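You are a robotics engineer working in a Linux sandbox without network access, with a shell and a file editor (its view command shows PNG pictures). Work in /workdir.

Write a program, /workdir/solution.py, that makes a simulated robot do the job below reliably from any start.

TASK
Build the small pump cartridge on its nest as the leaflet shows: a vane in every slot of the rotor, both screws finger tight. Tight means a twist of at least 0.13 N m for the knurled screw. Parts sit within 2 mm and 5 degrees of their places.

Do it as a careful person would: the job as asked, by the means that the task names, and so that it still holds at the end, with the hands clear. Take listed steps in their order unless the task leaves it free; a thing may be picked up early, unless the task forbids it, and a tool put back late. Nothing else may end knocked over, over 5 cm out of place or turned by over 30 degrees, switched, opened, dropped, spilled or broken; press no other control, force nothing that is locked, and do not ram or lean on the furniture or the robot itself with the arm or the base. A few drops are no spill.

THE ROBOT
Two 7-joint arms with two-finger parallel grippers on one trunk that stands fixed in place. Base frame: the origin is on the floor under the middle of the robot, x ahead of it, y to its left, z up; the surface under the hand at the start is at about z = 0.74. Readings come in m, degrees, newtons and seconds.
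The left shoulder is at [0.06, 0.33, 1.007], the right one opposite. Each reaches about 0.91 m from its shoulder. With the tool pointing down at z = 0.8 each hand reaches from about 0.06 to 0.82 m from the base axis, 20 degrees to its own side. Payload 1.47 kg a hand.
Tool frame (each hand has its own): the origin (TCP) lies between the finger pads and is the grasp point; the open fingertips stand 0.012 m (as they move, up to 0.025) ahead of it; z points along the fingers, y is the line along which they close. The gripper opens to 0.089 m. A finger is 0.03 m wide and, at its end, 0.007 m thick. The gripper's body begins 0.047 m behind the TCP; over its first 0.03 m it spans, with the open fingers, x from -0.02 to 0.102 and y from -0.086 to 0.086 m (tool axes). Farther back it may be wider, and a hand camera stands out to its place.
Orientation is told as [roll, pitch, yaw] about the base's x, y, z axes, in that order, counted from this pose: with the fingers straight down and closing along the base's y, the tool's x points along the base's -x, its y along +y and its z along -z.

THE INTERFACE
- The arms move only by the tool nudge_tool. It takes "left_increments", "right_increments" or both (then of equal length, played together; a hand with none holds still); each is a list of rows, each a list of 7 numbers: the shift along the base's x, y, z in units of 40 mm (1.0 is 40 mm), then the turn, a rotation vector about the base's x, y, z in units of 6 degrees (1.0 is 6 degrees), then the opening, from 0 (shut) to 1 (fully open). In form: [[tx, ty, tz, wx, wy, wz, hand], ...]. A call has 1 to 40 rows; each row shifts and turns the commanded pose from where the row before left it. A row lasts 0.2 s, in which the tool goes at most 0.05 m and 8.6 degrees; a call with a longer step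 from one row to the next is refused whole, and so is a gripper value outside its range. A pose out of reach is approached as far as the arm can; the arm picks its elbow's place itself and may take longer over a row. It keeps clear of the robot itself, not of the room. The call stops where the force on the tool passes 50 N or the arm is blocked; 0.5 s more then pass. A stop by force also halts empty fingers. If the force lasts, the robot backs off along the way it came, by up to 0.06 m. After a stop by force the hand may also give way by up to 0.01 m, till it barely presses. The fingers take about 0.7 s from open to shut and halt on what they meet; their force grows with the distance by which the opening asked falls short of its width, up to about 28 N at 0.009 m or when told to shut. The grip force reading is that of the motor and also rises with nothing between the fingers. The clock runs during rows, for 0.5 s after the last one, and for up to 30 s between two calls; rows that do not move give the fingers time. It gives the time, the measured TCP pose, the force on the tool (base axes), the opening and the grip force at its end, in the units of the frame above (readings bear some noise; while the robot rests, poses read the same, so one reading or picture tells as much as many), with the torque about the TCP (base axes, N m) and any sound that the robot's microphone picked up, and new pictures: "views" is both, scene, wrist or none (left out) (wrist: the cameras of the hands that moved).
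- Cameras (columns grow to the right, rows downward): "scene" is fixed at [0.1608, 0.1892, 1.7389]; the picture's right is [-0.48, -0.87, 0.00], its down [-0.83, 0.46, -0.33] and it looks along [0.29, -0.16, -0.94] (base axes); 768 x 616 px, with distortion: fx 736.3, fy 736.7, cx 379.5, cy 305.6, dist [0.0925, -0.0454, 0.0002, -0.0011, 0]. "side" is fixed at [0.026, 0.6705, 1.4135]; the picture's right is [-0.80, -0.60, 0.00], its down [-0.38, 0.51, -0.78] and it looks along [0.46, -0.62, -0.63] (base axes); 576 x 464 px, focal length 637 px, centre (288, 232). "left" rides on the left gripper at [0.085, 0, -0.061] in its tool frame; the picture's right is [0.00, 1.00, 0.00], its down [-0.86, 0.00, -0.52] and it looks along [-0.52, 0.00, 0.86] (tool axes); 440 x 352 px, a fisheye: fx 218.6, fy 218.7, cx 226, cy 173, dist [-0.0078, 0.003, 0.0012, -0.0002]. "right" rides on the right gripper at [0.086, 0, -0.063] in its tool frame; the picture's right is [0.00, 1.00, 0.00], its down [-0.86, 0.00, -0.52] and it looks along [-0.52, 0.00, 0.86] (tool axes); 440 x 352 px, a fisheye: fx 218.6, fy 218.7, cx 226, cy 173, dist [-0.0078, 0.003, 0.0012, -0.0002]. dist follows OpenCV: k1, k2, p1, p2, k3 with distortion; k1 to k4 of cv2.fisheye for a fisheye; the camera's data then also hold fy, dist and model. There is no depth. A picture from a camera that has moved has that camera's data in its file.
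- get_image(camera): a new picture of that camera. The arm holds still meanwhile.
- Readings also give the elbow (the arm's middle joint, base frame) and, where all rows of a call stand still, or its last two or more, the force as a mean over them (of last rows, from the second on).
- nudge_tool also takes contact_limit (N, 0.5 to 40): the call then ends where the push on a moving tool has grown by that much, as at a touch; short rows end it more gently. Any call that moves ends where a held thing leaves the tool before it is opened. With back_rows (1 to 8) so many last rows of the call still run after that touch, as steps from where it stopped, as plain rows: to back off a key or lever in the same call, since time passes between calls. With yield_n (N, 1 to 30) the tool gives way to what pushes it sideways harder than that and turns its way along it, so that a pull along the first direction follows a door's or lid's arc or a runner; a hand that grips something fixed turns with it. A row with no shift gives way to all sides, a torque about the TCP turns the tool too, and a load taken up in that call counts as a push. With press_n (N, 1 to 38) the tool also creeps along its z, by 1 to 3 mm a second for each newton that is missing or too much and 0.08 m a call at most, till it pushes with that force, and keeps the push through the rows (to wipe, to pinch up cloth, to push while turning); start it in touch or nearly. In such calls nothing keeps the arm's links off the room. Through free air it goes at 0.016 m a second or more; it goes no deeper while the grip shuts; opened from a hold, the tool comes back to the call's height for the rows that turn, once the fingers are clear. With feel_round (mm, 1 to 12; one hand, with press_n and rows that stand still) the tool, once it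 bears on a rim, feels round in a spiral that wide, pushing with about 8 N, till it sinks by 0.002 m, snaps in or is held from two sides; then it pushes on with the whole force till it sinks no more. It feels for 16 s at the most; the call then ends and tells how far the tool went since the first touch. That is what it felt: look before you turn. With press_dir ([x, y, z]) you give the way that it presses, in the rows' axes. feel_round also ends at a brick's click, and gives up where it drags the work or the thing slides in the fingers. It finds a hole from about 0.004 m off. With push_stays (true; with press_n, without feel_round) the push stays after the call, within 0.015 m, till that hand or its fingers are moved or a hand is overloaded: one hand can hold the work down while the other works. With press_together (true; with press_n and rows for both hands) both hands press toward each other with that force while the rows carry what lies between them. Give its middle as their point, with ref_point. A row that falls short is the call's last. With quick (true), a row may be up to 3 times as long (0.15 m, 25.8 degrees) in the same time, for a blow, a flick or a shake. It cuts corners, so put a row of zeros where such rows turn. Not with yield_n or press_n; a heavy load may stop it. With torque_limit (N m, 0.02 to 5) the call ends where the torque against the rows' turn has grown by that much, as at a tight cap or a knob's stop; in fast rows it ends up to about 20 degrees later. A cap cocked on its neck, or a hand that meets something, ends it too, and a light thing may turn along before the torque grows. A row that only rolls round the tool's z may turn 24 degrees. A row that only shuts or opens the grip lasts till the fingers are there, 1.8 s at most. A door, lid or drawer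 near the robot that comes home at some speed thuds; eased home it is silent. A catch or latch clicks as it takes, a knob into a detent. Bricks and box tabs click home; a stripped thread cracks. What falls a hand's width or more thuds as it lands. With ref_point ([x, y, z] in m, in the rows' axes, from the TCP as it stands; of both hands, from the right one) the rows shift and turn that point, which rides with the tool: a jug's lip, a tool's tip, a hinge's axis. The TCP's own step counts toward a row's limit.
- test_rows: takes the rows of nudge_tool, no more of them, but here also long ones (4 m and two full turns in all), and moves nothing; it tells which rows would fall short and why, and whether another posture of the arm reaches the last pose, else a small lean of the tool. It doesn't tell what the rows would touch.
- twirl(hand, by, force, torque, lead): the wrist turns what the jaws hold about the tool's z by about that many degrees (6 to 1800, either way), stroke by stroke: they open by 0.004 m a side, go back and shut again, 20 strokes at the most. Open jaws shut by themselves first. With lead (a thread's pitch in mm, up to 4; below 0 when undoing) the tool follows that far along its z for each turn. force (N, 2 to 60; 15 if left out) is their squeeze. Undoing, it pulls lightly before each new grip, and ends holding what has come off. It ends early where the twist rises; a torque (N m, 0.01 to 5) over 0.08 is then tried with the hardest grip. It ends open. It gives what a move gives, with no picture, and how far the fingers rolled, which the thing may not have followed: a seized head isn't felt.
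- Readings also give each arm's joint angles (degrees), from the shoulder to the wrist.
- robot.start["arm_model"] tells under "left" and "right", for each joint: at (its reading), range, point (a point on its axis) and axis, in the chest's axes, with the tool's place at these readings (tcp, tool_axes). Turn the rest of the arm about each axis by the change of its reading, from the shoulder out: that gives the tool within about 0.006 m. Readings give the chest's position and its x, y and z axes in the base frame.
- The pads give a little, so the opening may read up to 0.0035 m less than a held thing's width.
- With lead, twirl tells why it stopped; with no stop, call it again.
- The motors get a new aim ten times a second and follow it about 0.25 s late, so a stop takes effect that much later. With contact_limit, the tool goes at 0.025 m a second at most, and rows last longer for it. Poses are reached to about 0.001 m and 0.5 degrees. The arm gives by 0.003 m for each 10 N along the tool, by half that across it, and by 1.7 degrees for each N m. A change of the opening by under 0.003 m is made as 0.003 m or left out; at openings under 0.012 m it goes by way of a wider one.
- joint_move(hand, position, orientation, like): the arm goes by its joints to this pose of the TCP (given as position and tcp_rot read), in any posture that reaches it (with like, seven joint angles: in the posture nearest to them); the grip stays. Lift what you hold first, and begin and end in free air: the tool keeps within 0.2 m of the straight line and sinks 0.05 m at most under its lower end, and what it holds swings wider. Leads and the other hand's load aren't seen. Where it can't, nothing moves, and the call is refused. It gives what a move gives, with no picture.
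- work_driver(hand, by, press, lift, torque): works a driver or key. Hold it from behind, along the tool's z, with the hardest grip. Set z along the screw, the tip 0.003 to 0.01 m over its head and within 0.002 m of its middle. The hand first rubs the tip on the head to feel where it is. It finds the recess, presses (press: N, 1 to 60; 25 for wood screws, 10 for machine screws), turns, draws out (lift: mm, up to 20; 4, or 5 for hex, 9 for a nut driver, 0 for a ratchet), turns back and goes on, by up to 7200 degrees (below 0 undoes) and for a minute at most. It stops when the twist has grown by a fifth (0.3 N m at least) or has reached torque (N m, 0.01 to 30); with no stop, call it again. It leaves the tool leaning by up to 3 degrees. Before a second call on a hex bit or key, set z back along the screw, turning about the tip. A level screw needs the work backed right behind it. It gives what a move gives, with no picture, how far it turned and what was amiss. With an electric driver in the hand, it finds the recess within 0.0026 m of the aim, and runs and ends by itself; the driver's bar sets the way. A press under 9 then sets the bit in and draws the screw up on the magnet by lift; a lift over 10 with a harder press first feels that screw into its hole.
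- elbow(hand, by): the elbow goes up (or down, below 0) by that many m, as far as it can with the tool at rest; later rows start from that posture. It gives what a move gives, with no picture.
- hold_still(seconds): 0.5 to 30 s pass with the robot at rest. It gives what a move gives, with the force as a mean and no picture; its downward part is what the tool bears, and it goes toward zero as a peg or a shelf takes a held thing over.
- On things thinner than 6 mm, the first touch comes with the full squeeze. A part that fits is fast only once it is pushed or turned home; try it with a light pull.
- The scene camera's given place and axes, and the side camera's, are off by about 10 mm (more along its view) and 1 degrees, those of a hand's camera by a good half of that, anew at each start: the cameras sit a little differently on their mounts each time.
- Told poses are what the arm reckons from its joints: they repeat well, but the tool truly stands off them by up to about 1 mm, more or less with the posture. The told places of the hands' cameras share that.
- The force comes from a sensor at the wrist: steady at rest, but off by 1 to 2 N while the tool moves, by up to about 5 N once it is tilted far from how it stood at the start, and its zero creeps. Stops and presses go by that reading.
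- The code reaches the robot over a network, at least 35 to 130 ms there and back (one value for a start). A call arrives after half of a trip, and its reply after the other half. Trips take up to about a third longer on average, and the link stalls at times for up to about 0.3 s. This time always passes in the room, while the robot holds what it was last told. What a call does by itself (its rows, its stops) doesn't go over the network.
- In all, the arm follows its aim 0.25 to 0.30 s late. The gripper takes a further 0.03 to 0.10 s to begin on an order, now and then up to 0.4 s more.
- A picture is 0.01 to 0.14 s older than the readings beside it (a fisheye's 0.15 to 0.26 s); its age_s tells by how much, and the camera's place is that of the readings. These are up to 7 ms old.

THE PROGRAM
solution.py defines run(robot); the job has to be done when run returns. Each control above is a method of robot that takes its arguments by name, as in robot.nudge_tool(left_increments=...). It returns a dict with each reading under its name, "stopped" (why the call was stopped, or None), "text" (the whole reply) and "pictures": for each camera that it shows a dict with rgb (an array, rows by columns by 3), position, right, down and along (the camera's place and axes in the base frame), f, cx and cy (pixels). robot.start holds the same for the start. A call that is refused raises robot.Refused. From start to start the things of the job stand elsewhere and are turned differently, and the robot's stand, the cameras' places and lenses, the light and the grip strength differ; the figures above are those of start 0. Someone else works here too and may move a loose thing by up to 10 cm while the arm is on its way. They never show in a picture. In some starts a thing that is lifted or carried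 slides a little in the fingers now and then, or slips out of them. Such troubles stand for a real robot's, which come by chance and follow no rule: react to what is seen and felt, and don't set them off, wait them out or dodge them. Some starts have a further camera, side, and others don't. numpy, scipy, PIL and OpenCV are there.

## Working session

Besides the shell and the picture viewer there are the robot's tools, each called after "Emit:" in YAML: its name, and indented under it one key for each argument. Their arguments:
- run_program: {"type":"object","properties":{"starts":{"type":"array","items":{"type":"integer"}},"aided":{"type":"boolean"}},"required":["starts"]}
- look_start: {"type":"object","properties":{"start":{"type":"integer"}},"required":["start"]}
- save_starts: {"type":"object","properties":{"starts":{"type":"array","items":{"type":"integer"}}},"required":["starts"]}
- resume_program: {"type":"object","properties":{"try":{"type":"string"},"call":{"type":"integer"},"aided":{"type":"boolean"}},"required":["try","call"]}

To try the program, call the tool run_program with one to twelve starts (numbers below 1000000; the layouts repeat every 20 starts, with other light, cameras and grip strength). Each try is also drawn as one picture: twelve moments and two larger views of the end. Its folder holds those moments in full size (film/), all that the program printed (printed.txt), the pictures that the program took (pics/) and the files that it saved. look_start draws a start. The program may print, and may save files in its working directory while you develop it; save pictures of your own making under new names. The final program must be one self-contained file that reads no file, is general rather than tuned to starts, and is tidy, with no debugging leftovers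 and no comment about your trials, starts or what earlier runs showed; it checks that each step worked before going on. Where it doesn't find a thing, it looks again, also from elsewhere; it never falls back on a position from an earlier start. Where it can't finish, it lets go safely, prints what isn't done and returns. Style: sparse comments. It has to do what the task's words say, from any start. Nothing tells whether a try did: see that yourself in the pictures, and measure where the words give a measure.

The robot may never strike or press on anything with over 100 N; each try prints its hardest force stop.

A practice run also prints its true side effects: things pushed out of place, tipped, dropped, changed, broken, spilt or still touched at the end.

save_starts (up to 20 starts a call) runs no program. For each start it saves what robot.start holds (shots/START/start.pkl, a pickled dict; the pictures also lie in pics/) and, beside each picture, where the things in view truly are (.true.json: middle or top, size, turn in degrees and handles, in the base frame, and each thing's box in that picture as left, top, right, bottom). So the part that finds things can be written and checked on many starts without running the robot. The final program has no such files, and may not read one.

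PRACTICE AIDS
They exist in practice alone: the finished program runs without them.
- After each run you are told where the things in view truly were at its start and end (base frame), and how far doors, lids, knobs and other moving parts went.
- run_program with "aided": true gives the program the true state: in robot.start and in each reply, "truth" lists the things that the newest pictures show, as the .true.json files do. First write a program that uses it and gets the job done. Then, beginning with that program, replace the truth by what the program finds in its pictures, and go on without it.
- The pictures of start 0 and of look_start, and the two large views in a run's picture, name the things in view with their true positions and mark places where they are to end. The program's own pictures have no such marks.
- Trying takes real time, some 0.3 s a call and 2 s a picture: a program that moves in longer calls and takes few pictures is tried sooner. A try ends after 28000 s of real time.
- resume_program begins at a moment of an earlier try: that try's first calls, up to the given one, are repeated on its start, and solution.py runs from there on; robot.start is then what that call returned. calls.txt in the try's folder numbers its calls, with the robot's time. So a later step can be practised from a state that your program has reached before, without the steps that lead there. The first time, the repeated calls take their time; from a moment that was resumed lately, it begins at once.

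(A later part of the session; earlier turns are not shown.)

View /workdir/v/scenes0.png

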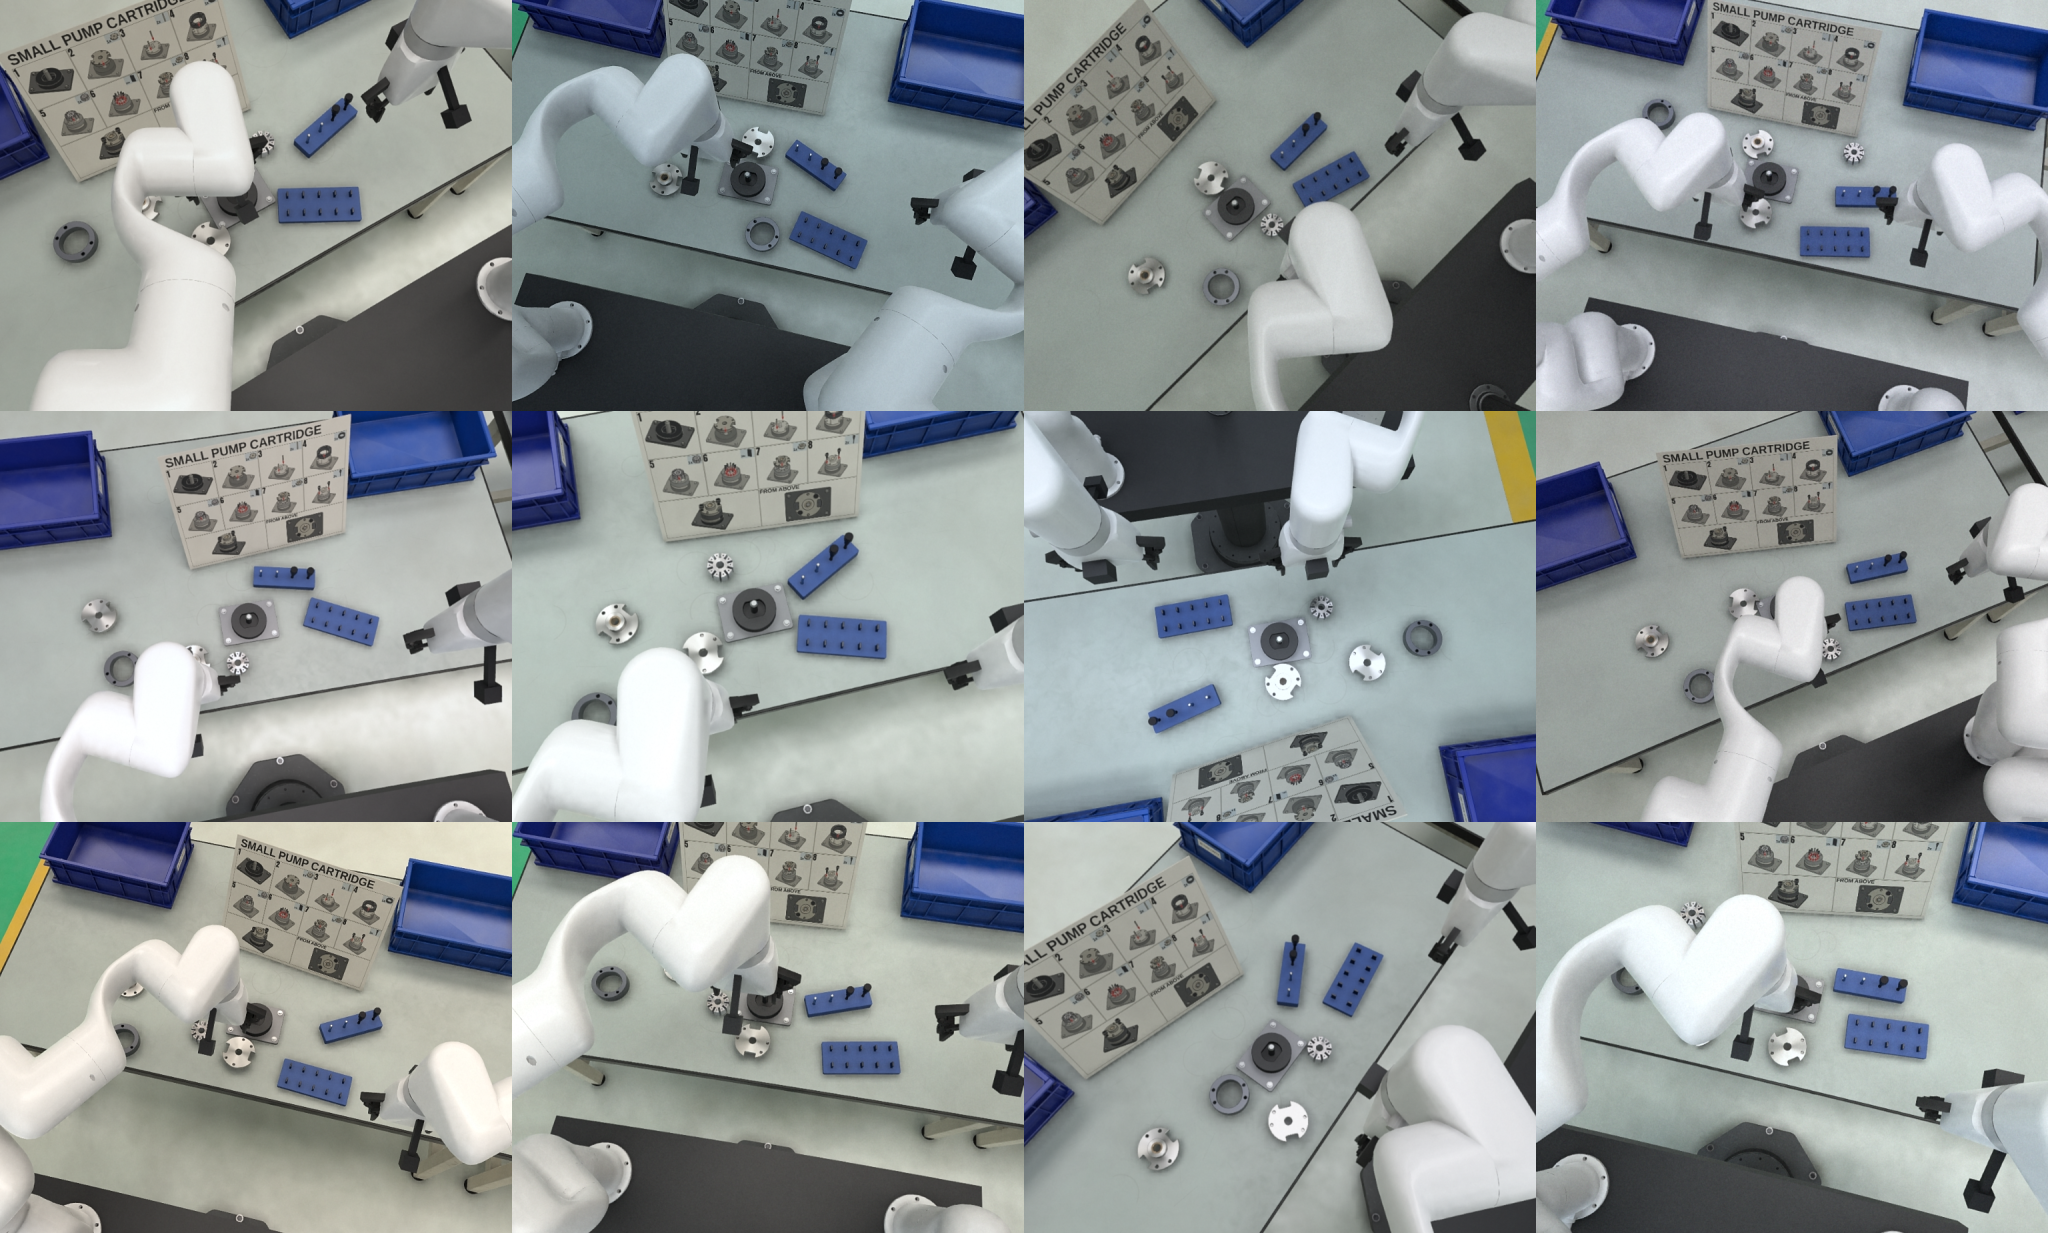

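View /workdir/v/scenes1.png

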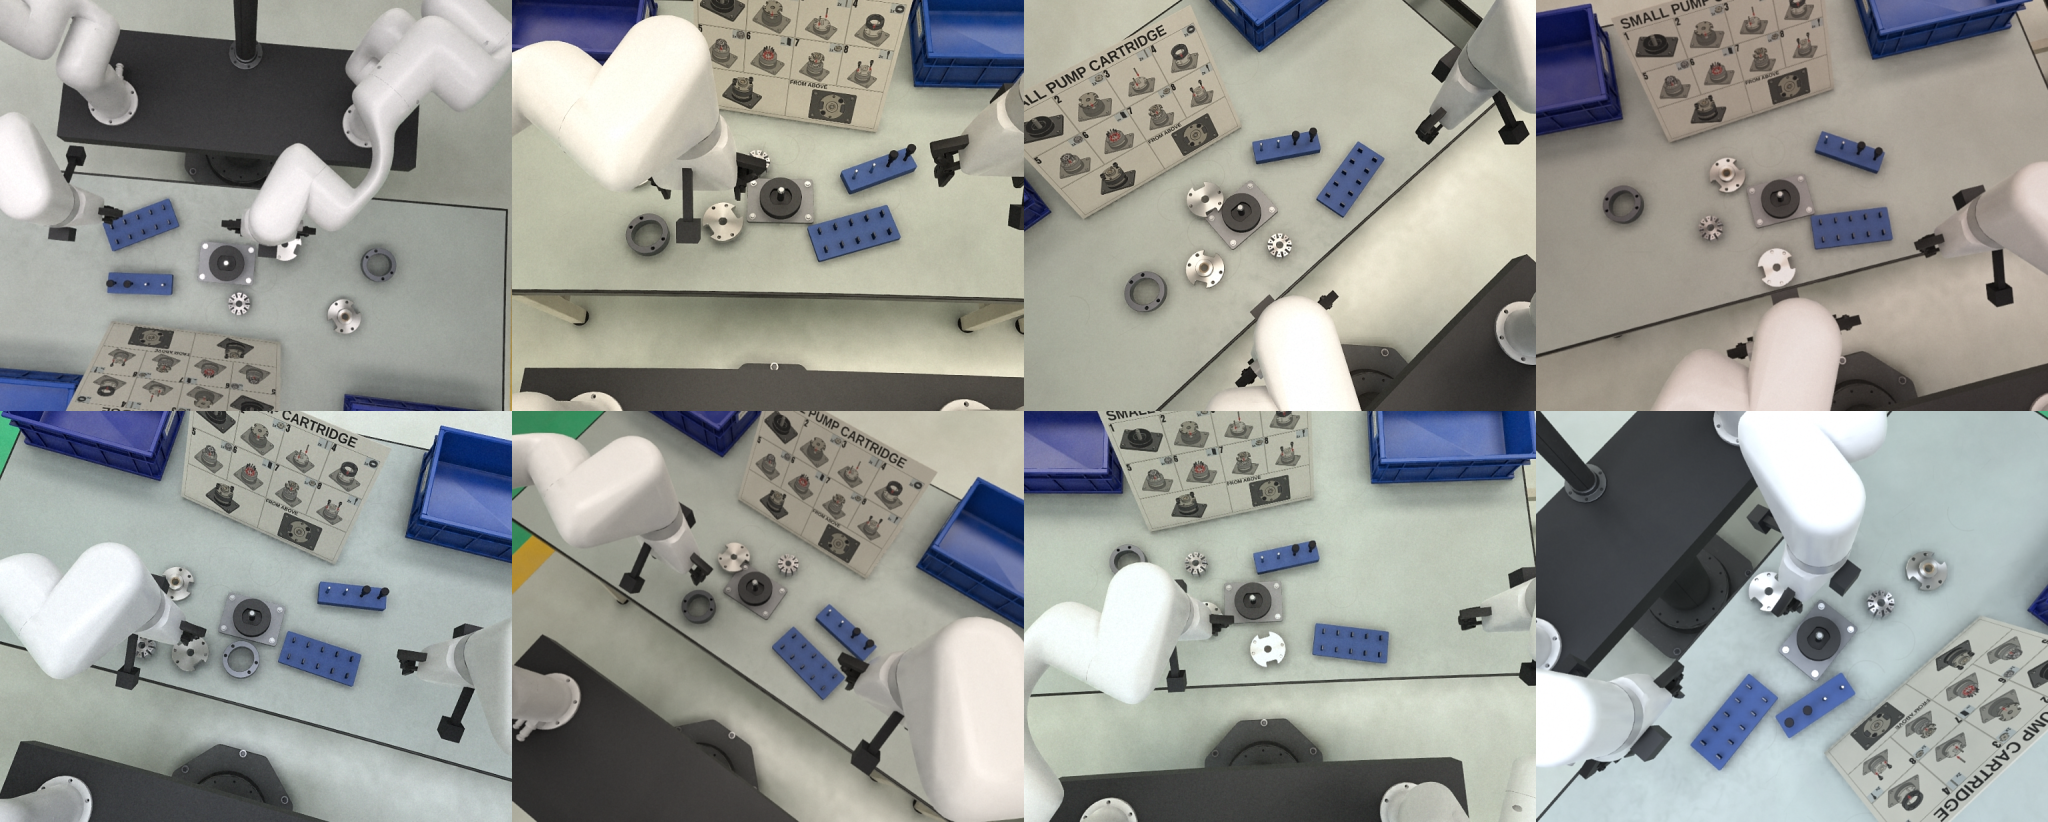

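View /workdir/v/leaf0.png

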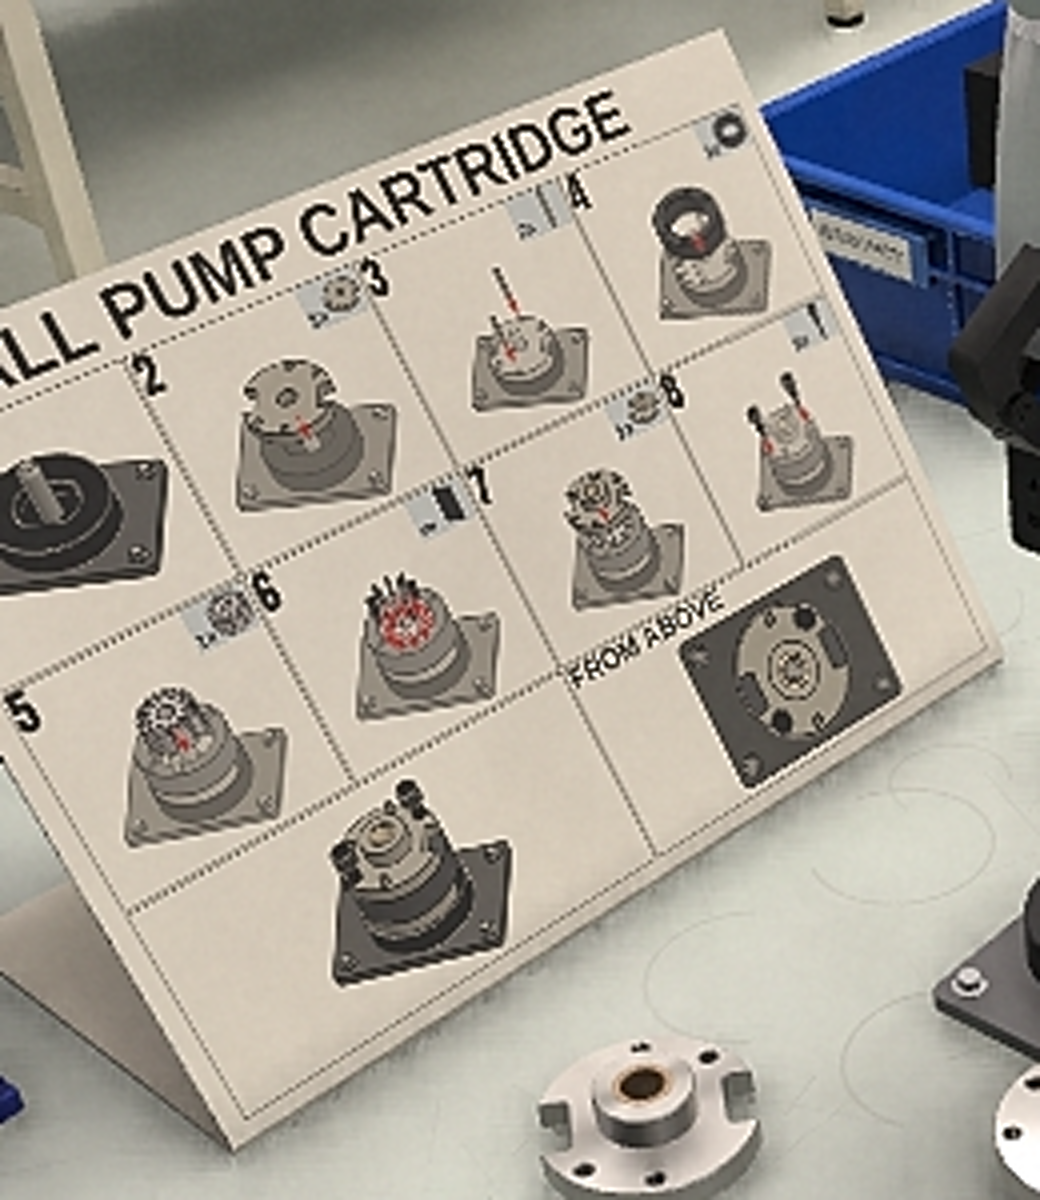

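```bash
cd /workdir; python3 -c "
import json,glob,pickle,numpy as np
for i in range(20):
    th={}
    s=pickle.load(open(f'shots/{i}/start.pkl','rb'))
    for f in sorted(glob.glob(f'shots/{i}/pics/*.true.json')):
        for t in json.load(open(f))['things']:
            th[(t['name'],tuple(t['centre']))]=t
    out=[]
    for (n,c),t in th.items():
        if n=='small vane': continue
        out.append(f\"{n.split()[-1]} {c[0]:.3f},{c[1]:.3f},{t['foot_top_z'][0]:.3f} {t['yaw']:.0f}\")
    v=[t for (n,c),t in th.items() if n=='small vane']
    print(i,'|'.join(sorted(out)), len(v), np.mean([t['centre'] for t in v],0).round(3) if v else '', v[0]['yaw'] if v else '')
    print('    ',s['left_position'],s['right_position'],s['left_tcp_rot'],s['right_tcp_rot'],s['chest position'],s['pictures']['scene']['position'],round(s['pictures']['scene']['f']),s['pictures']['left']['f'],s['pictures']['right']['f'], s['pictures']['left']['rgb'].shape, set((t['name'],tuple(t['size'])) for t in th.values()) if i<3 else '')
"
```

```text
0 cover 0.587,0.235,0.740 -130|dowel 0.531,-0.146,0.745 -76|dowel 0.541,-0.185,0.745 -76|plate 0.439,0.147,0.740 -46|ring 0.578,0.389,0.740 142|rotor 0.582,-0.060,0.740 71 10 [ 0.398 -0.094  0.757] -28.0
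     [0.4518, 0.0999, 1.0086] [0.413, -0.2091, 1.0646] [0.0, 0.1, 0.0] [-0.1, -0.1, 0.0] [-0.0001, 0.0, 1.0071] [0.1608 0.1892 1.7389] 736 218.6 218.6 (352, 440, 3) {('inlet cover', (0.079, 0.083, 0.026)), ('slotted rotor', (0.053, 0.053, 0.024)), ('small vane', (0.011, 0.004, 0.024)), ('small cam ring', (0.083, 0.083, 0.024)), ('short dowel', (0.006, 0.006, 0.053)), ('outlet plate', (0.079, 0.083, 0.021))}
1 cover 0.458,0.204,0.740 93|dowel 0.584,-0.140,0.745 -115|dowel 0.601,-0.104,0.745 -115|plate 0.603,-0.002,0.740 171|ring 0.373,-0.066,0.740 -1|rotor 0.563,0.124,0.740 -102 10 [ 0.396 -0.225  0.757] -13.0
     [0.4599, 0.0536, 1.0114] [0.418, -0.394, 1.0402] [0.0, 0.0, 0.0] [0.1, 0.1, 0.1] [0.0001, 0.0001, 1.0069] [ 0.2025 -0.1148  1.7534] 641 218.6 218.6 (352, 440, 3) {('inlet cover', (0.079, 0.083, 0.026)), ('slotted rotor', (0.053, 0.053, 0.024)), ('small vane', (0.011, 0.004, 0.024)), ('small cam ring', (0.083, 0.083, 0.024)), ('short dowel', (0.006, 0.006, 0.053)), ('outlet plate', (0.079, 0.083, 0.021))}
2 cover 0.625,0.360,0.740 166|dowel 0.612,-0.065,0.745 -88|dowel 0.613,-0.105,0.745 -88|plate 0.694,0.096,0.740 -153|ring 0.484,0.252,0.740 72|rotor 0.508,0.069,0.740 98 10 [ 0.488 -0.113  0.757] -15.0
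     [0.3787, 0.0999, 1.0871] [0.4182, -0.1983, 1.0512] [-0.1, -0.1, -0.3] [0.0, -0.1, 0.0] [-0.0001, 0.0002, 1.0072] [0.3634 0.1822 1.7791] 662 218.6 218.6 (352, 440, 3) {('inlet cover', (0.079, 0.083, 0.026)), ('slotted rotor', (0.053, 0.053, 0.024)), ('small vane', (0.011, 0.004, 0.024)), ('small cam ring', (0.083, 0.083, 0.024)), ('short dowel', (0.006, 0.006, 0.053)), ('outlet plate', (0.079, 0.083, 0.021))}
3 cover 0.645,0.153,0.740 31|dowel 0.544,-0.096,0.745 -79|dowel 0.551,-0.136,0.745 -79|plate 0.453,0.114,0.740 -148|ring 0.672,0.435,0.740 -93|rotor 0.670,-0.104,0.740 150 10 [ 0.423 -0.099  0.757] 11.0
     [0.3661, 0.1396, 1.1037] [0.401, -0.2302, 1.0905] [0.0, 0.0, 0.0] [0.0, 0.0, 0.0] [-0.0002, -0.0002, 1.0072] [ 0.0494 -0.039   2.0876] 813 218.6 218.6 (352, 440, 3) 
4 cover 0.523,0.200,0.740 -85|dowel 0.702,-0.038,0.745 -103|dowel 0.711,0.001,0.745 -103|plate 0.676,0.410,0.740 -60|ring 0.535,0.366,0.740 56|rotor 0.501,0.093,0.740 118 10 [ 0.563 -0.178  0.757] -27.0
     [0.4265, 0.1798, 1.0088] [0.4327, -0.239, 1.1065] [0.0, 0.0, 0.0] [0.0, 0.0, 0.0] [0.0002, 0.0, 1.0069] [0.3467 0.0924 1.7923] 646 218.6 218.6 (352, 440, 3) 
5 cover 0.688,0.323,0.740 -50|dowel 0.683,-0.057,0.745 -62|dowel 0.702,-0.093,0.745 -62|plate 0.587,0.167,0.740 -97|ring 0.516,0.385,0.740 -107|rotor 0.759,0.097,0.740 96 10 [ 0.559 -0.109  0.757] -18.0
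     [0.4285, 0.1748, 1.0263] [0.4029, -0.228, 1.0478] [-0.1, 0.0, 0.1] [0.1, 0.0, -0.1] [0.0001, -0.0001, 1.0068] [0.3392 0.0968 1.727 ] 771 218.6 218.6 (352, 440, 3) 
6 cover 0.643,0.043,0.740 -135|dowel 0.650,-0.129,0.745 -75|dowel 0.661,-0.168,0.745 -75|plate 0.632,0.242,0.740 -45|ring 0.596,0.382,0.740 95|rotor 0.486,0.162,0.740 -64 10 [ 0.455 -0.142  0.757] 1.0
     [0.4469, 0.1198, 1.0136] [0.4231, -0.1877, 1.0848] [0.0, 0.0, 0.0] [0.0, 0.0, 0.0] [0.0001, -0.0002, 1.0072] [0.6788 0.0336 1.7729] 650 218.6 218.6 (352, 440, 3) 
7 cover 0.602,0.350,0.740 -61|dowel 0.566,-0.245,0.745 -100|dowel 0.573,-0.206,0.745 -100|plate 0.604,0.100,0.740 -120|ring 0.445,0.275,0.740 -139|rotor 0.407,-0.061,0.740 58 10 [ 0.448 -0.222  0.757] -15.0
     [0.3888, 0.0466, 1.0679] [0.397, -0.3572, 1.0523] [0.0, 0.0, 0.0] [-0.1, 0.0, 0.0] [0.0, -0.0001, 1.007] [0.1597 0.1477 2.0919] 813 218.6 218.6 (352, 440, 3) 
8 cover 0.681,0.404,0.740 132|dowel 0.661,-0.143,0.745 -61|dowel 0.680,-0.178,0.745 -61|plate 0.552,0.072,0.740 -97|ring 0.518,0.368,0.740 151|rotor 0.586,0.178,0.740 -12 10 [ 0.522 -0.131  0.757] -3.0
     [0.4949, 0.0881, 1.0807] [0.3745, -0.2727, 1.1052] [0.0, -0.1, 0.0] [0.0, 0.0, -0.1] [-0.0, 0.0002, 1.0069] [ 0.0849 -0.0642  2.0584] 813 218.6 218.6 (352, 440, 3) 
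9 cover 0.562,0.274,0.740 -105|dowel 0.509,-0.068,0.745 -71|dowel 0.521,-0.106,0.745 -71|plate 0.395,0.063,0.740 179|ring 0.487,0.429,0.740 -41|rotor 0.477,0.161,0.740 -159 10 [ 0.397 -0.191  0.757] 9.0
     [0.3871, 0.0616, 1.0723] [0.3544, -0.2974, 1.1023] [0.1, -0.1, 0.0] [0.1, -0.1, 0.0] [0.0002, -0.0, 1.0072] [ 0.1002 -0.0284  1.7385] 654 218.6 218.6 (352, 440, 3) 
10 cover 0.667,0.398,0.740 82|dowel 0.649,-0.032,0.745 -61|dowel 0.668,-0.067,0.745 -61|plate 0.484,0.199,0.740 -40|ring 0.618,0.227,0.740 158|rotor 0.520,0.029,0.740 64 10 [ 0.554 -0.163  0.757] 8.0
     [0.3576, 0.1585, 1.0874] [0.4221, -0.1899, 1.0339] [0.1, 0.1, -0.1] [0.0, 0.0, 0.0] [-0.0002, -0.0001, 1.0069] [0.424  0.3335 1.7395] 700 218.6 218.6 (352, 440, 3) 
11 cover 0.432,0.180,0.740 173|dowel 0.607,-0.109,0.745 -87|dowel 0.608,-0.149,0.745 -87|plate 0.434,-0.022,0.740 -144|ring 0.511,0.348,0.740 -6|rotor 0.679,0.255,0.740 133 10 [ 0.508 -0.228  0.757] 5.0
     [0.4624, 0.0212, 1.071] [0.3546, -0.2973, 1.0961] [0.0, -0.1, 0.0] [0.0, 0.0, 0.0] [-0.0003, -0.0001, 1.007] [ 0.3071 -0.0547  1.7659] 707 218.6 218.6 (352, 440, 3) 
12 cover 0.555,0.302,0.740 -52|dowel 0.515,-0.148,0.745 -87|dowel 0.516,-0.188,0.745 -87|plate 0.390,0.141,0.740 -109|ring 0.421,0.378,0.740 -28|rotor 0.546,0.039,0.740 130 10 [ 0.372 -0.224  0.757] 26.0
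     [0.3815, 0.0841, 1.0695] [0.3834, -0.2581, 1.111] [-0.3, 0.1, 0.1] [0.0, 0.0, 0.0] [-0.0, -0.0, 1.0069] [0.4644 0.0447 2.1222] 813 218.6 218.6 (352, 440, 3) 
13 cover 0.566,0.313,0.740 79|dowel 0.547,-0.155,0.745 -68|dowel 0.562,-0.192,0.745 -68|plate 0.445,0.118,0.740 126|ring 0.416,0.269,0.740 -20|rotor 0.584,0.050,0.740 -26 10 [ 0.43  -0.151  0.757] 17.0
     [0.3738, 0.1165, 1.0894] [0.3888, -0.2508, 1.1117] [0.0, 0.0, -0.1] [-0.1, -0.1, -0.1] [0.0002, 0.0001, 1.0067] [0.108  0.0184 1.6801] 720 218.6 218.6 (352, 440, 3) 
14 cover 0.608,0.091,0.740 -55|dowel 0.714,-0.218,0.745 -120|dowel 0.734,-0.183,0.745 -120|plate 0.729,-0.009,0.740 -14|ring 0.653,0.215,0.740 -75|rotor 0.537,-0.064,0.740 9 10 [ 0.545 -0.296  0.757] 12.0
     [0.3867, 0.0612, 1.0606] [0.4745, -0.3771, 1.054] [-0.1, -0.1, 0.0] [0.0, 0.0, -0.1] [-0.0001, -0.0001, 1.0071] [0.3999 0.0815 1.7409] 678 218.6 218.6 (352, 440, 3) 
15 cover 0.739,0.205,0.740 -61|dowel 0.733,-0.069,0.745 -124|dowel 0.756,-0.036,0.745 -124|plate 0.501,0.145,0.740 93|ring 0.726,0.446,0.740 -166|rotor 0.623,0.267,0.740 -54 10 [ 0.548 -0.04   0.757] -7.0
     [0.363, 0.1474, 1.101] [0.4404, -0.1419, 1.0378] [0.1, 0.1, 0.0] [0.0, 0.0, 0.0] [0.0001, 0.0002, 1.0069] [0.3808 0.159  1.7592] 696 218.6 218.6 (352, 440, 3) 
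16 cover 0.587,0.246,0.740 -90|dowel 0.653,-0.105,0.745 -82|dowel 0.659,-0.144,0.745 -82|plate 0.436,0.164,0.740 51|ring 0.450,0.049,0.740 2|rotor 0.424,0.274,0.740 -84 10 [ 0.5   -0.124  0.757] -4.0
     [0.4283, 0.1769, 1.0388] [0.4754, -0.2853, 1.0178] [0.0, -0.1, 0.0] [0.1, 0.1, -0.1] [0.0001, 0.0002, 1.007] [ 0.3102 -0.0057  1.7628] 666 218.6 218.6 (352, 440, 3) 
17 cover 0.554,0.380,0.740 161|dowel 0.585,-0.130,0.745 -101|dowel 0.593,-0.091,0.745 -101|plate 0.592,0.197,0.740 -92|ring 0.431,0.191,0.740 -119|rotor 0.656,0.068,0.740 57 10 [ 0.467 -0.113  0.757] -12.0
     [0.4254, 0.1826, 1.019] [0.3971, -0.2382, 1.1074] [0.0, 0.0, 0.0] [0.2, 0.1, -0.2] [0.0, 0.0, 1.0071] [ 0.2489 -0.131   1.6899] 586 218.6 218.6 (352, 440, 3) 
18 cover 0.512,0.116,0.740 85|dowel 0.646,-0.026,0.745 -80|dowel 0.654,-0.065,0.745 -80|plate 0.433,-0.031,0.740 14|ring 0.657,0.296,0.740 -53|rotor 0.648,0.135,0.740 -57 10 [ 0.44  -0.23   0.757] -9.0
     [0.4504, 0.1066, 1.0421] [0.4389, -0.407, 1.0754] [0.0, 0.0, 0.0] [-0.1, 0.0, 0.3] [-0.0, 0.0002, 1.0071] [ 0.3417 -0.0442  1.7901] 657 218.6 218.6 (352, 440, 3) 
19 cover 0.584,0.304,0.740 -94|dowel 0.583,-0.037,0.745 -108|dowel 0.595,0.001,0.745 -108|plate 0.360,0.062,0.740 85|ring 0.381,0.211,0.740 34|rotor 0.553,0.187,0.740 29 10 [ 0.473 -0.179  0.757] 0.0
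     [0.4571, 0.0726, 1.0386] [0.4054, -0.2235, 1.0392] [0.0, 0.1, 0.0] [0.0, -0.1, -0.1] [-0.0, 0.0, 1.0072] [ 0.5616 -0.0994  1.7273] 721 218.6 218.6 (352, 440, 3) 
```

```bash
mkdir -p /workdir/dev; cd /workdir/dev; cat > base.py <<'EOF'
import math, pickle
import numpy as np
import cv2
from scipy.spatial.transform import Rotation as Rot

R0 = np.diag([-1.0, 1.0, -1.0])

def rpy2R(rpy):
    return Rot.from_euler('xyz', rpy, degrees=True).as_matrix() @ R0

class Rig:
    def __init__(self, robot):
        self.r = robot
        self.last = robot.start
        self.p = {h: np.array(robot.start[h + '_position'], float) for h in ('left', 'right')}
        self.R = {h: rpy2R(robot.start[h + '_tcp_rot']) for h in ('left', 'right')}
        self.g = {h: min(1.0, robot.start[h + '_gripper_width'] / 0.0888) for h in ('left', 'right')}
        self.log = []
    def sync(self, h):
        self.p[h] = np.array(self.last[h + '_position'], float)
        self.R[h] = rpy2R(self.last[h + '_tcp_rot'])
    def rows(self, h, p, R, g, step=0.04, turn=8.0):
        d = np.asarray(p) - self.p[h]
        w = Rot.from_matrix(R @ self.R[h].T).as_rotvec(degrees=True)
        n = max(1, int(math.ceil(max(np.linalg.norm(d) / step, np.linalg.norm(w) / turn))))
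        self.p[h] = np.array(p, float); self.R[h] = R; self.g[h] = g
        return [list(map(float, d / n / 0.04)) + list(map(float, w / n / 6)) + [float(g)]] * n
    def go(self, h, p, rpy=None, g=None, step=0.04, still=0, **kw):
        R = self.R[h] if rpy is None else (rpy2R(rpy) if np.ndim(rpy) == 1 else rpy)
        g = self.g[h] if g is None else g
        rows = self.rows(h, p, R, g, step) + [[0, 0, 0, 0, 0, 0, float(g)]] * still
        while rows:
            self.last = self.r.nudge_tool(**{h + '_increments': rows[:40]}, **kw)
            rows = rows[40:]
            if self.last['stopped']:
                print('stopped', self.last['stopped'])
                self.sync(h)
                break
        return self.last
    def snap(self, cam, tag=''):
        r = self.r.get_image(camera=cam)
        self.log.append((tag, cam, {k: v for k, v in r.items()}))
        return r
    def save(self):
        pickle.dump(self.log, open('log.pkl', 'wb'))
EOF
cat > /workdir/dev/tri.py <<'EOF'
import pickle, numpy as np, cv2
def ray(c,u,v):
    pt=np.array([[[u,v]]],float)
    K=np.array([[c['f'],0,c['cx']],[0,c.get('fy',c['f']),c['cy']],[0,0,1]])
    if c.get('model')=='fisheye': x,y=cv2.fisheye.undistortPoints(pt,K,np.array(c['dist']))[0,0]
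    else: x,y=cv2.undistortPoints(pt,K,np.array(c.get('dist',[0,0,0,0,0.])))[0,0]
    d=x*np.array(c['right'])+y*np.array(c['down'])+np.array(c['along'])
    return np.array(c['position']),d/np.linalg.norm(d)
def tri(rs):
    A=sum(np.eye(3)-np.outer(d,d) for o,d in rs); b=sum((np.eye(3)-np.outer(d,d))@o for o,d in rs)
    return np.linalg.solve(A,b)
def onz(c,u,v,z):
    o,d=ray(c,u,v); return o+d*(z-o[2])/d[2]
EOF
python3 -c "
from tri import *
s=pickle.load(open('../shots/0/start.pkl','rb'))['pictures']
print(onz(s['scene'],118,272,.74),onz(s['scene'],376,165,.74),onz(s['side'],59,297,.74),onz(s['side'],250,174,.74))
print(tri([ray(s['scene'],300,28),ray(s['side'],175,50)]),tri([ray(s['scene'],68,113),ray(s['side'],10,135)]))
print(onz(s['left'],197,138,.76))
"
```

```text
[0.69447212 0.32498779 0.74      ] [ 0.66917497 -0.08632453  0.74      ] [0.70169074 0.33230672 0.74      ] [ 0.68037538 -0.09011828  0.74      ]
[ 0.7670174  -0.02673158  0.98087438] [0.81175784 0.2701595  0.9465225 ]
[0.49207912 0.05688954 0.76      ]
```

```bash
cd /workdir; cat dev/base.py > solution.py; cat >> solution.py <<'EOF'

def cam_pose(target, dist, yaw, pitch):
    R = rpy2R([0, pitch, yaw])
    along = R @ np.array([-0.52, 0, 0.86])
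    cam = np.array(target) - dist * along
    return cam - R @ np.array([0.085, 0, -0.061]), R

def run(robot):
    g = Rig(robot)
    g.go('right', [0.35, -0.35, 1.06])
    up = np.array([0.43, 0, 0.9])
    for s, ys in ((0.19, (0.25, 0.12, -0.01)), (0.12, (-0.01, 0.12, 0.25)), (0.05, (0.22, 0.02))):
        for y in ys:
            t = np.array([0.685 + 0.055 * (y - 0.12), y, 0.74]) + s * up
            p, R = cam_pose(t, 0.15, -3, -30)
            g.go('left', p, R)
            g.snap('left', f'leaf')
    g.go('left', [0.55, 0.1, 0.95], [0, 0, 0])
    for name, c, z in (('nest', (0.495, 0.057), 0.86), ('plate', (0.439, 0.147), 0.80), ('cover', (0.587, 0.235), 0.80), ('ring', (0.578, 0.389), 0.80), ('rotor', (0.582, -0.06), 0.80)):
        g.go('left', [c[0], c[1], 0.88], [0, 0, 0])
        g.go('left', [c[0], c[1], z], [0, 0, 0])
        g.snap('left', name)
        g.go('left', [c[0] + 0.04, c[1], z], [0, 0, 0])
        g.snap('left', name)
        g.go('left', [c[0] + 0.04, c[1], 0.88], [0, 0, 0])
    g.go('left', [0.4, 0.35, 1.0], [0, 0, 0])
    g.snap('scene', 'scene')
    for name, c, z in (('pins', (0.546, -0.205), 0.85), ('vanes', (0.398, -0.094), 0.80)):
        g.go('right', [c[0], c[1], 0.90], [0, 0, 0])
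        g.go('right', [c[0], c[1], z], [0, 0, 0])
        g.snap('right', name)
        g.go('right', [c[0] + 0.04, c[1], z], [0, 0, 0])
        g.snap('right', name)
        g.go('right', [c[0] + 0.04, c[1], 0.90], [0, 0, 0])
    g.save()
EOF
```

```text
(no output)
```

Emit:
run_program:
  starts: [0]
  aided: true

```text
start 0: the program ran to its end; ended at 67 s after 62 calls; force stops 0; side effects: none; picture: runs/002_start0/film.png
truly, at the start (base frame, m): outlet plate middle [0.439, 0.147, 0.75], turned -46.0 degrees; small cam ring middle [0.578, 0.389, 0.752], turned 142.0 degrees; slotted rotor middle [0.582, -0.06, 0.752], turned 71.0 degrees; small vane middle [0.412, -0.025, 0.757], turned -28.0 degrees; small vane middle [0.396, -0.055, 0.757], turned -28.0 degrees; small vane middle [0.38, -0.085, 0.757], turned -28.0 degrees; small vane middle [0.364, -0.115, 0.757], turned -28.0 degrees; small vane middle [0.348, -0.145, 0.757], turned -28.0 degrees; small vane middle [0.447, -0.044, 0.757], turned -28.0 degrees; small vane middle [0.431, -0.074, 0.757], turned -28.0 degrees; small vane middle [0.415, -0.104, 0.757], turned -28.0 degrees; small vane middle [0.399, -0.134, 0.757], turned -28.0 degrees; small vane middle [0.383, -0.164, 0.757], turned -28.0 degrees; inlet cover middle [0.587, 0.235, 0.753], turned -130.0 degrees; short dowel middle [0.531, -0.146, 0.771], turned -76.0 degrees; short dowel middle [0.541, -0.185, 0.771], turned -76.0 degrees
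truly, at the end (base frame, m): outlet plate middle [0.439, 0.147, 0.75], turned -46.0 degrees; small cam ring middle [0.578, 0.389, 0.752], turned 142.0 degrees; slotted rotor middle [0.582, -0.06, 0.752], turned 71.0 degrees; small vane middle [0.412, -0.025, 0.757], turned -28.0 degrees; small vane middle [0.396, -0.055, 0.757], turned -28.0 degrees; small vane middle [0.38, -0.085, 0.757], turned -28.0 degrees; small vane middle [0.364, -0.115, 0.757], turned -28.0 degrees; small vane middle [0.348, -0.145, 0.757], turned -28.0 degrees; small vane middle [0.447, -0.044, 0.757], turned -28.0 degrees; small vane middle [0.431, -0.074, 0.757], turned -28.0 degrees; small vane middle [0.415, -0.104, 0.757], turned -28.0 degrees; small vane middle [0.399, -0.134, 0.757], turned -28.0 degrees; small vane middle [0.383, -0.164, 0.757], turned -28.0 degrees; inlet cover middle [0.587, 0.235, 0.753], turned -130.0 degrees; short dowel middle [0.531, -0.146, 0.771], turned -76.0 degrees; short dowel middle [0.541, -0.185, 0.771], turned -76.0 degrees
```

```bash
cd /workdir; ls runs/002_start0 runs/002_start0/*/ | head -120; cat runs/002_start0/printed.txt; head -5 runs/002_start0/calls.txt
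```

```text
runs/002_start0:
calls.txt
film
film.png
log.pkl
pics
printed.txt
solution.py

runs/002_start0/film/:
00_0s.png
01_6s.png
02_11s.png
03_25s.png
04_30s.png
05_37s.png
06_42s.png
07_48s.png
08_55s.png
09_61s.png
10_67s.png
11_67s.png

runs/002_start0/pics/:
000_left.json
000_left.png
000_right.json
000_right.png
000_scene.json
000_scene.png
000_side.json
000_side.png
003_left.json
003_left.png
006_left.json
006_left.png
008_left.json
008_left.png
010_left.json
010_left.png
013_left.json
013_left.png
015_left.json
015_left.png
017_left.json
017_left.png
020_left.json
020_left.png
024_left.json
024_left.png
027_left.json
027_left.png
031_left.json
031_left.png
033_left.json
033_left.png
038_left.json
038_left.png
040_left.json
040_left.png
045_left.json
045_left.png
048_left.json
048_left.png
053_left.json
053_left.png
055_left.json
055_left.png
059_scene.json
059_scene.png
062_right.json
062_right.png
064_right.json
064_right.png
069_right.json
069_right.png
071_right.json
071_right.png
1 1.5 s nudge_tool
2 4.2 s nudge_tool
3 4.3 s get_image
4 5.9 s nudge_tool
5 6.1 s get_image
```

View /workdir/runs/002_start0/film.png

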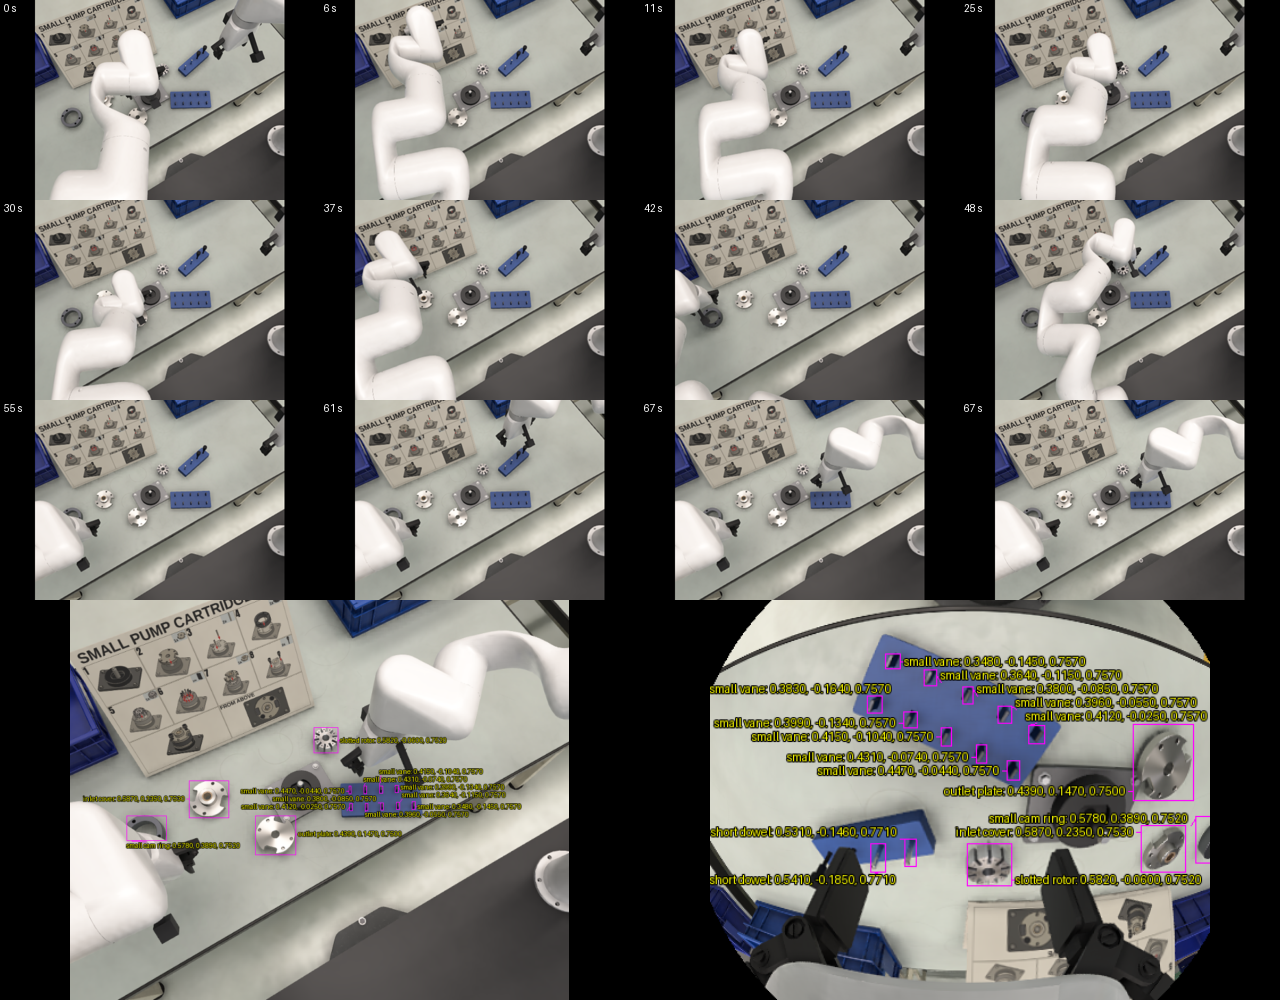

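```bash
cd /workdir; cat > dev/mont.py <<'EOF'
import sys,cv2,numpy as np
def mont(ims,out,cols=2,scale=2,labels=None):
    r=[]
    for i,a in enumerate(ims):
        if isinstance(a,str):
            l=a.split('/')[-1]; a=cv2.imread(a)
        else: l=''
        if labels: l=labels[i]
        a=cv2.resize(a,None,fx=scale,fy=scale,interpolation=cv2.INTER_CUBIC)
        cv2.putText(a,l,(4,16),0,0.5,(0,255,255),1)
        r.append(a)
    H=max(a.shape[0] for a in r);W=max(a.shape[1] for a in r)
    r=[np.pad(a,((0,H-a.shape[0]),(0,W-a.shape[1]),(0,0))) for a in r]
    while len(r)%cols: r.append(np.zeros_like(r[0]))
    cv2.imwrite(out,np.vstack([np.hstack(r[i:i+cols]) for i in range(0,len(r),cols)]))
if __name__=='__main__':
    mont(sys.argv[4:],sys.argv[1],int(sys.argv[2]),float(sys.argv[3]))
EOF
cd dev; python3 -c "
from mont import *
P='../runs/002_start0/pics/'
mont([cv2.imread(P+f'{i:03d}_left.png')[::-1,::-1][60:,40:400] for i in (3,6,8,10,13,15,17,20)],'../v/a.png',3,1.9)
mont([P+f'{i:03d}_left.png' for i in (24,27,31,33)],'../v/b.png',2,2)
mont([P+f'{i:03d}_left.png' for i in (38,40,45,48)],'../v/c.png',2,2)
mont([P+f'{i}.png' for i in ('053_left','055_left','062_right','064_right','069_right','071_right')],'../v/d.png',2,2)
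"
```

```text
(no output)
```

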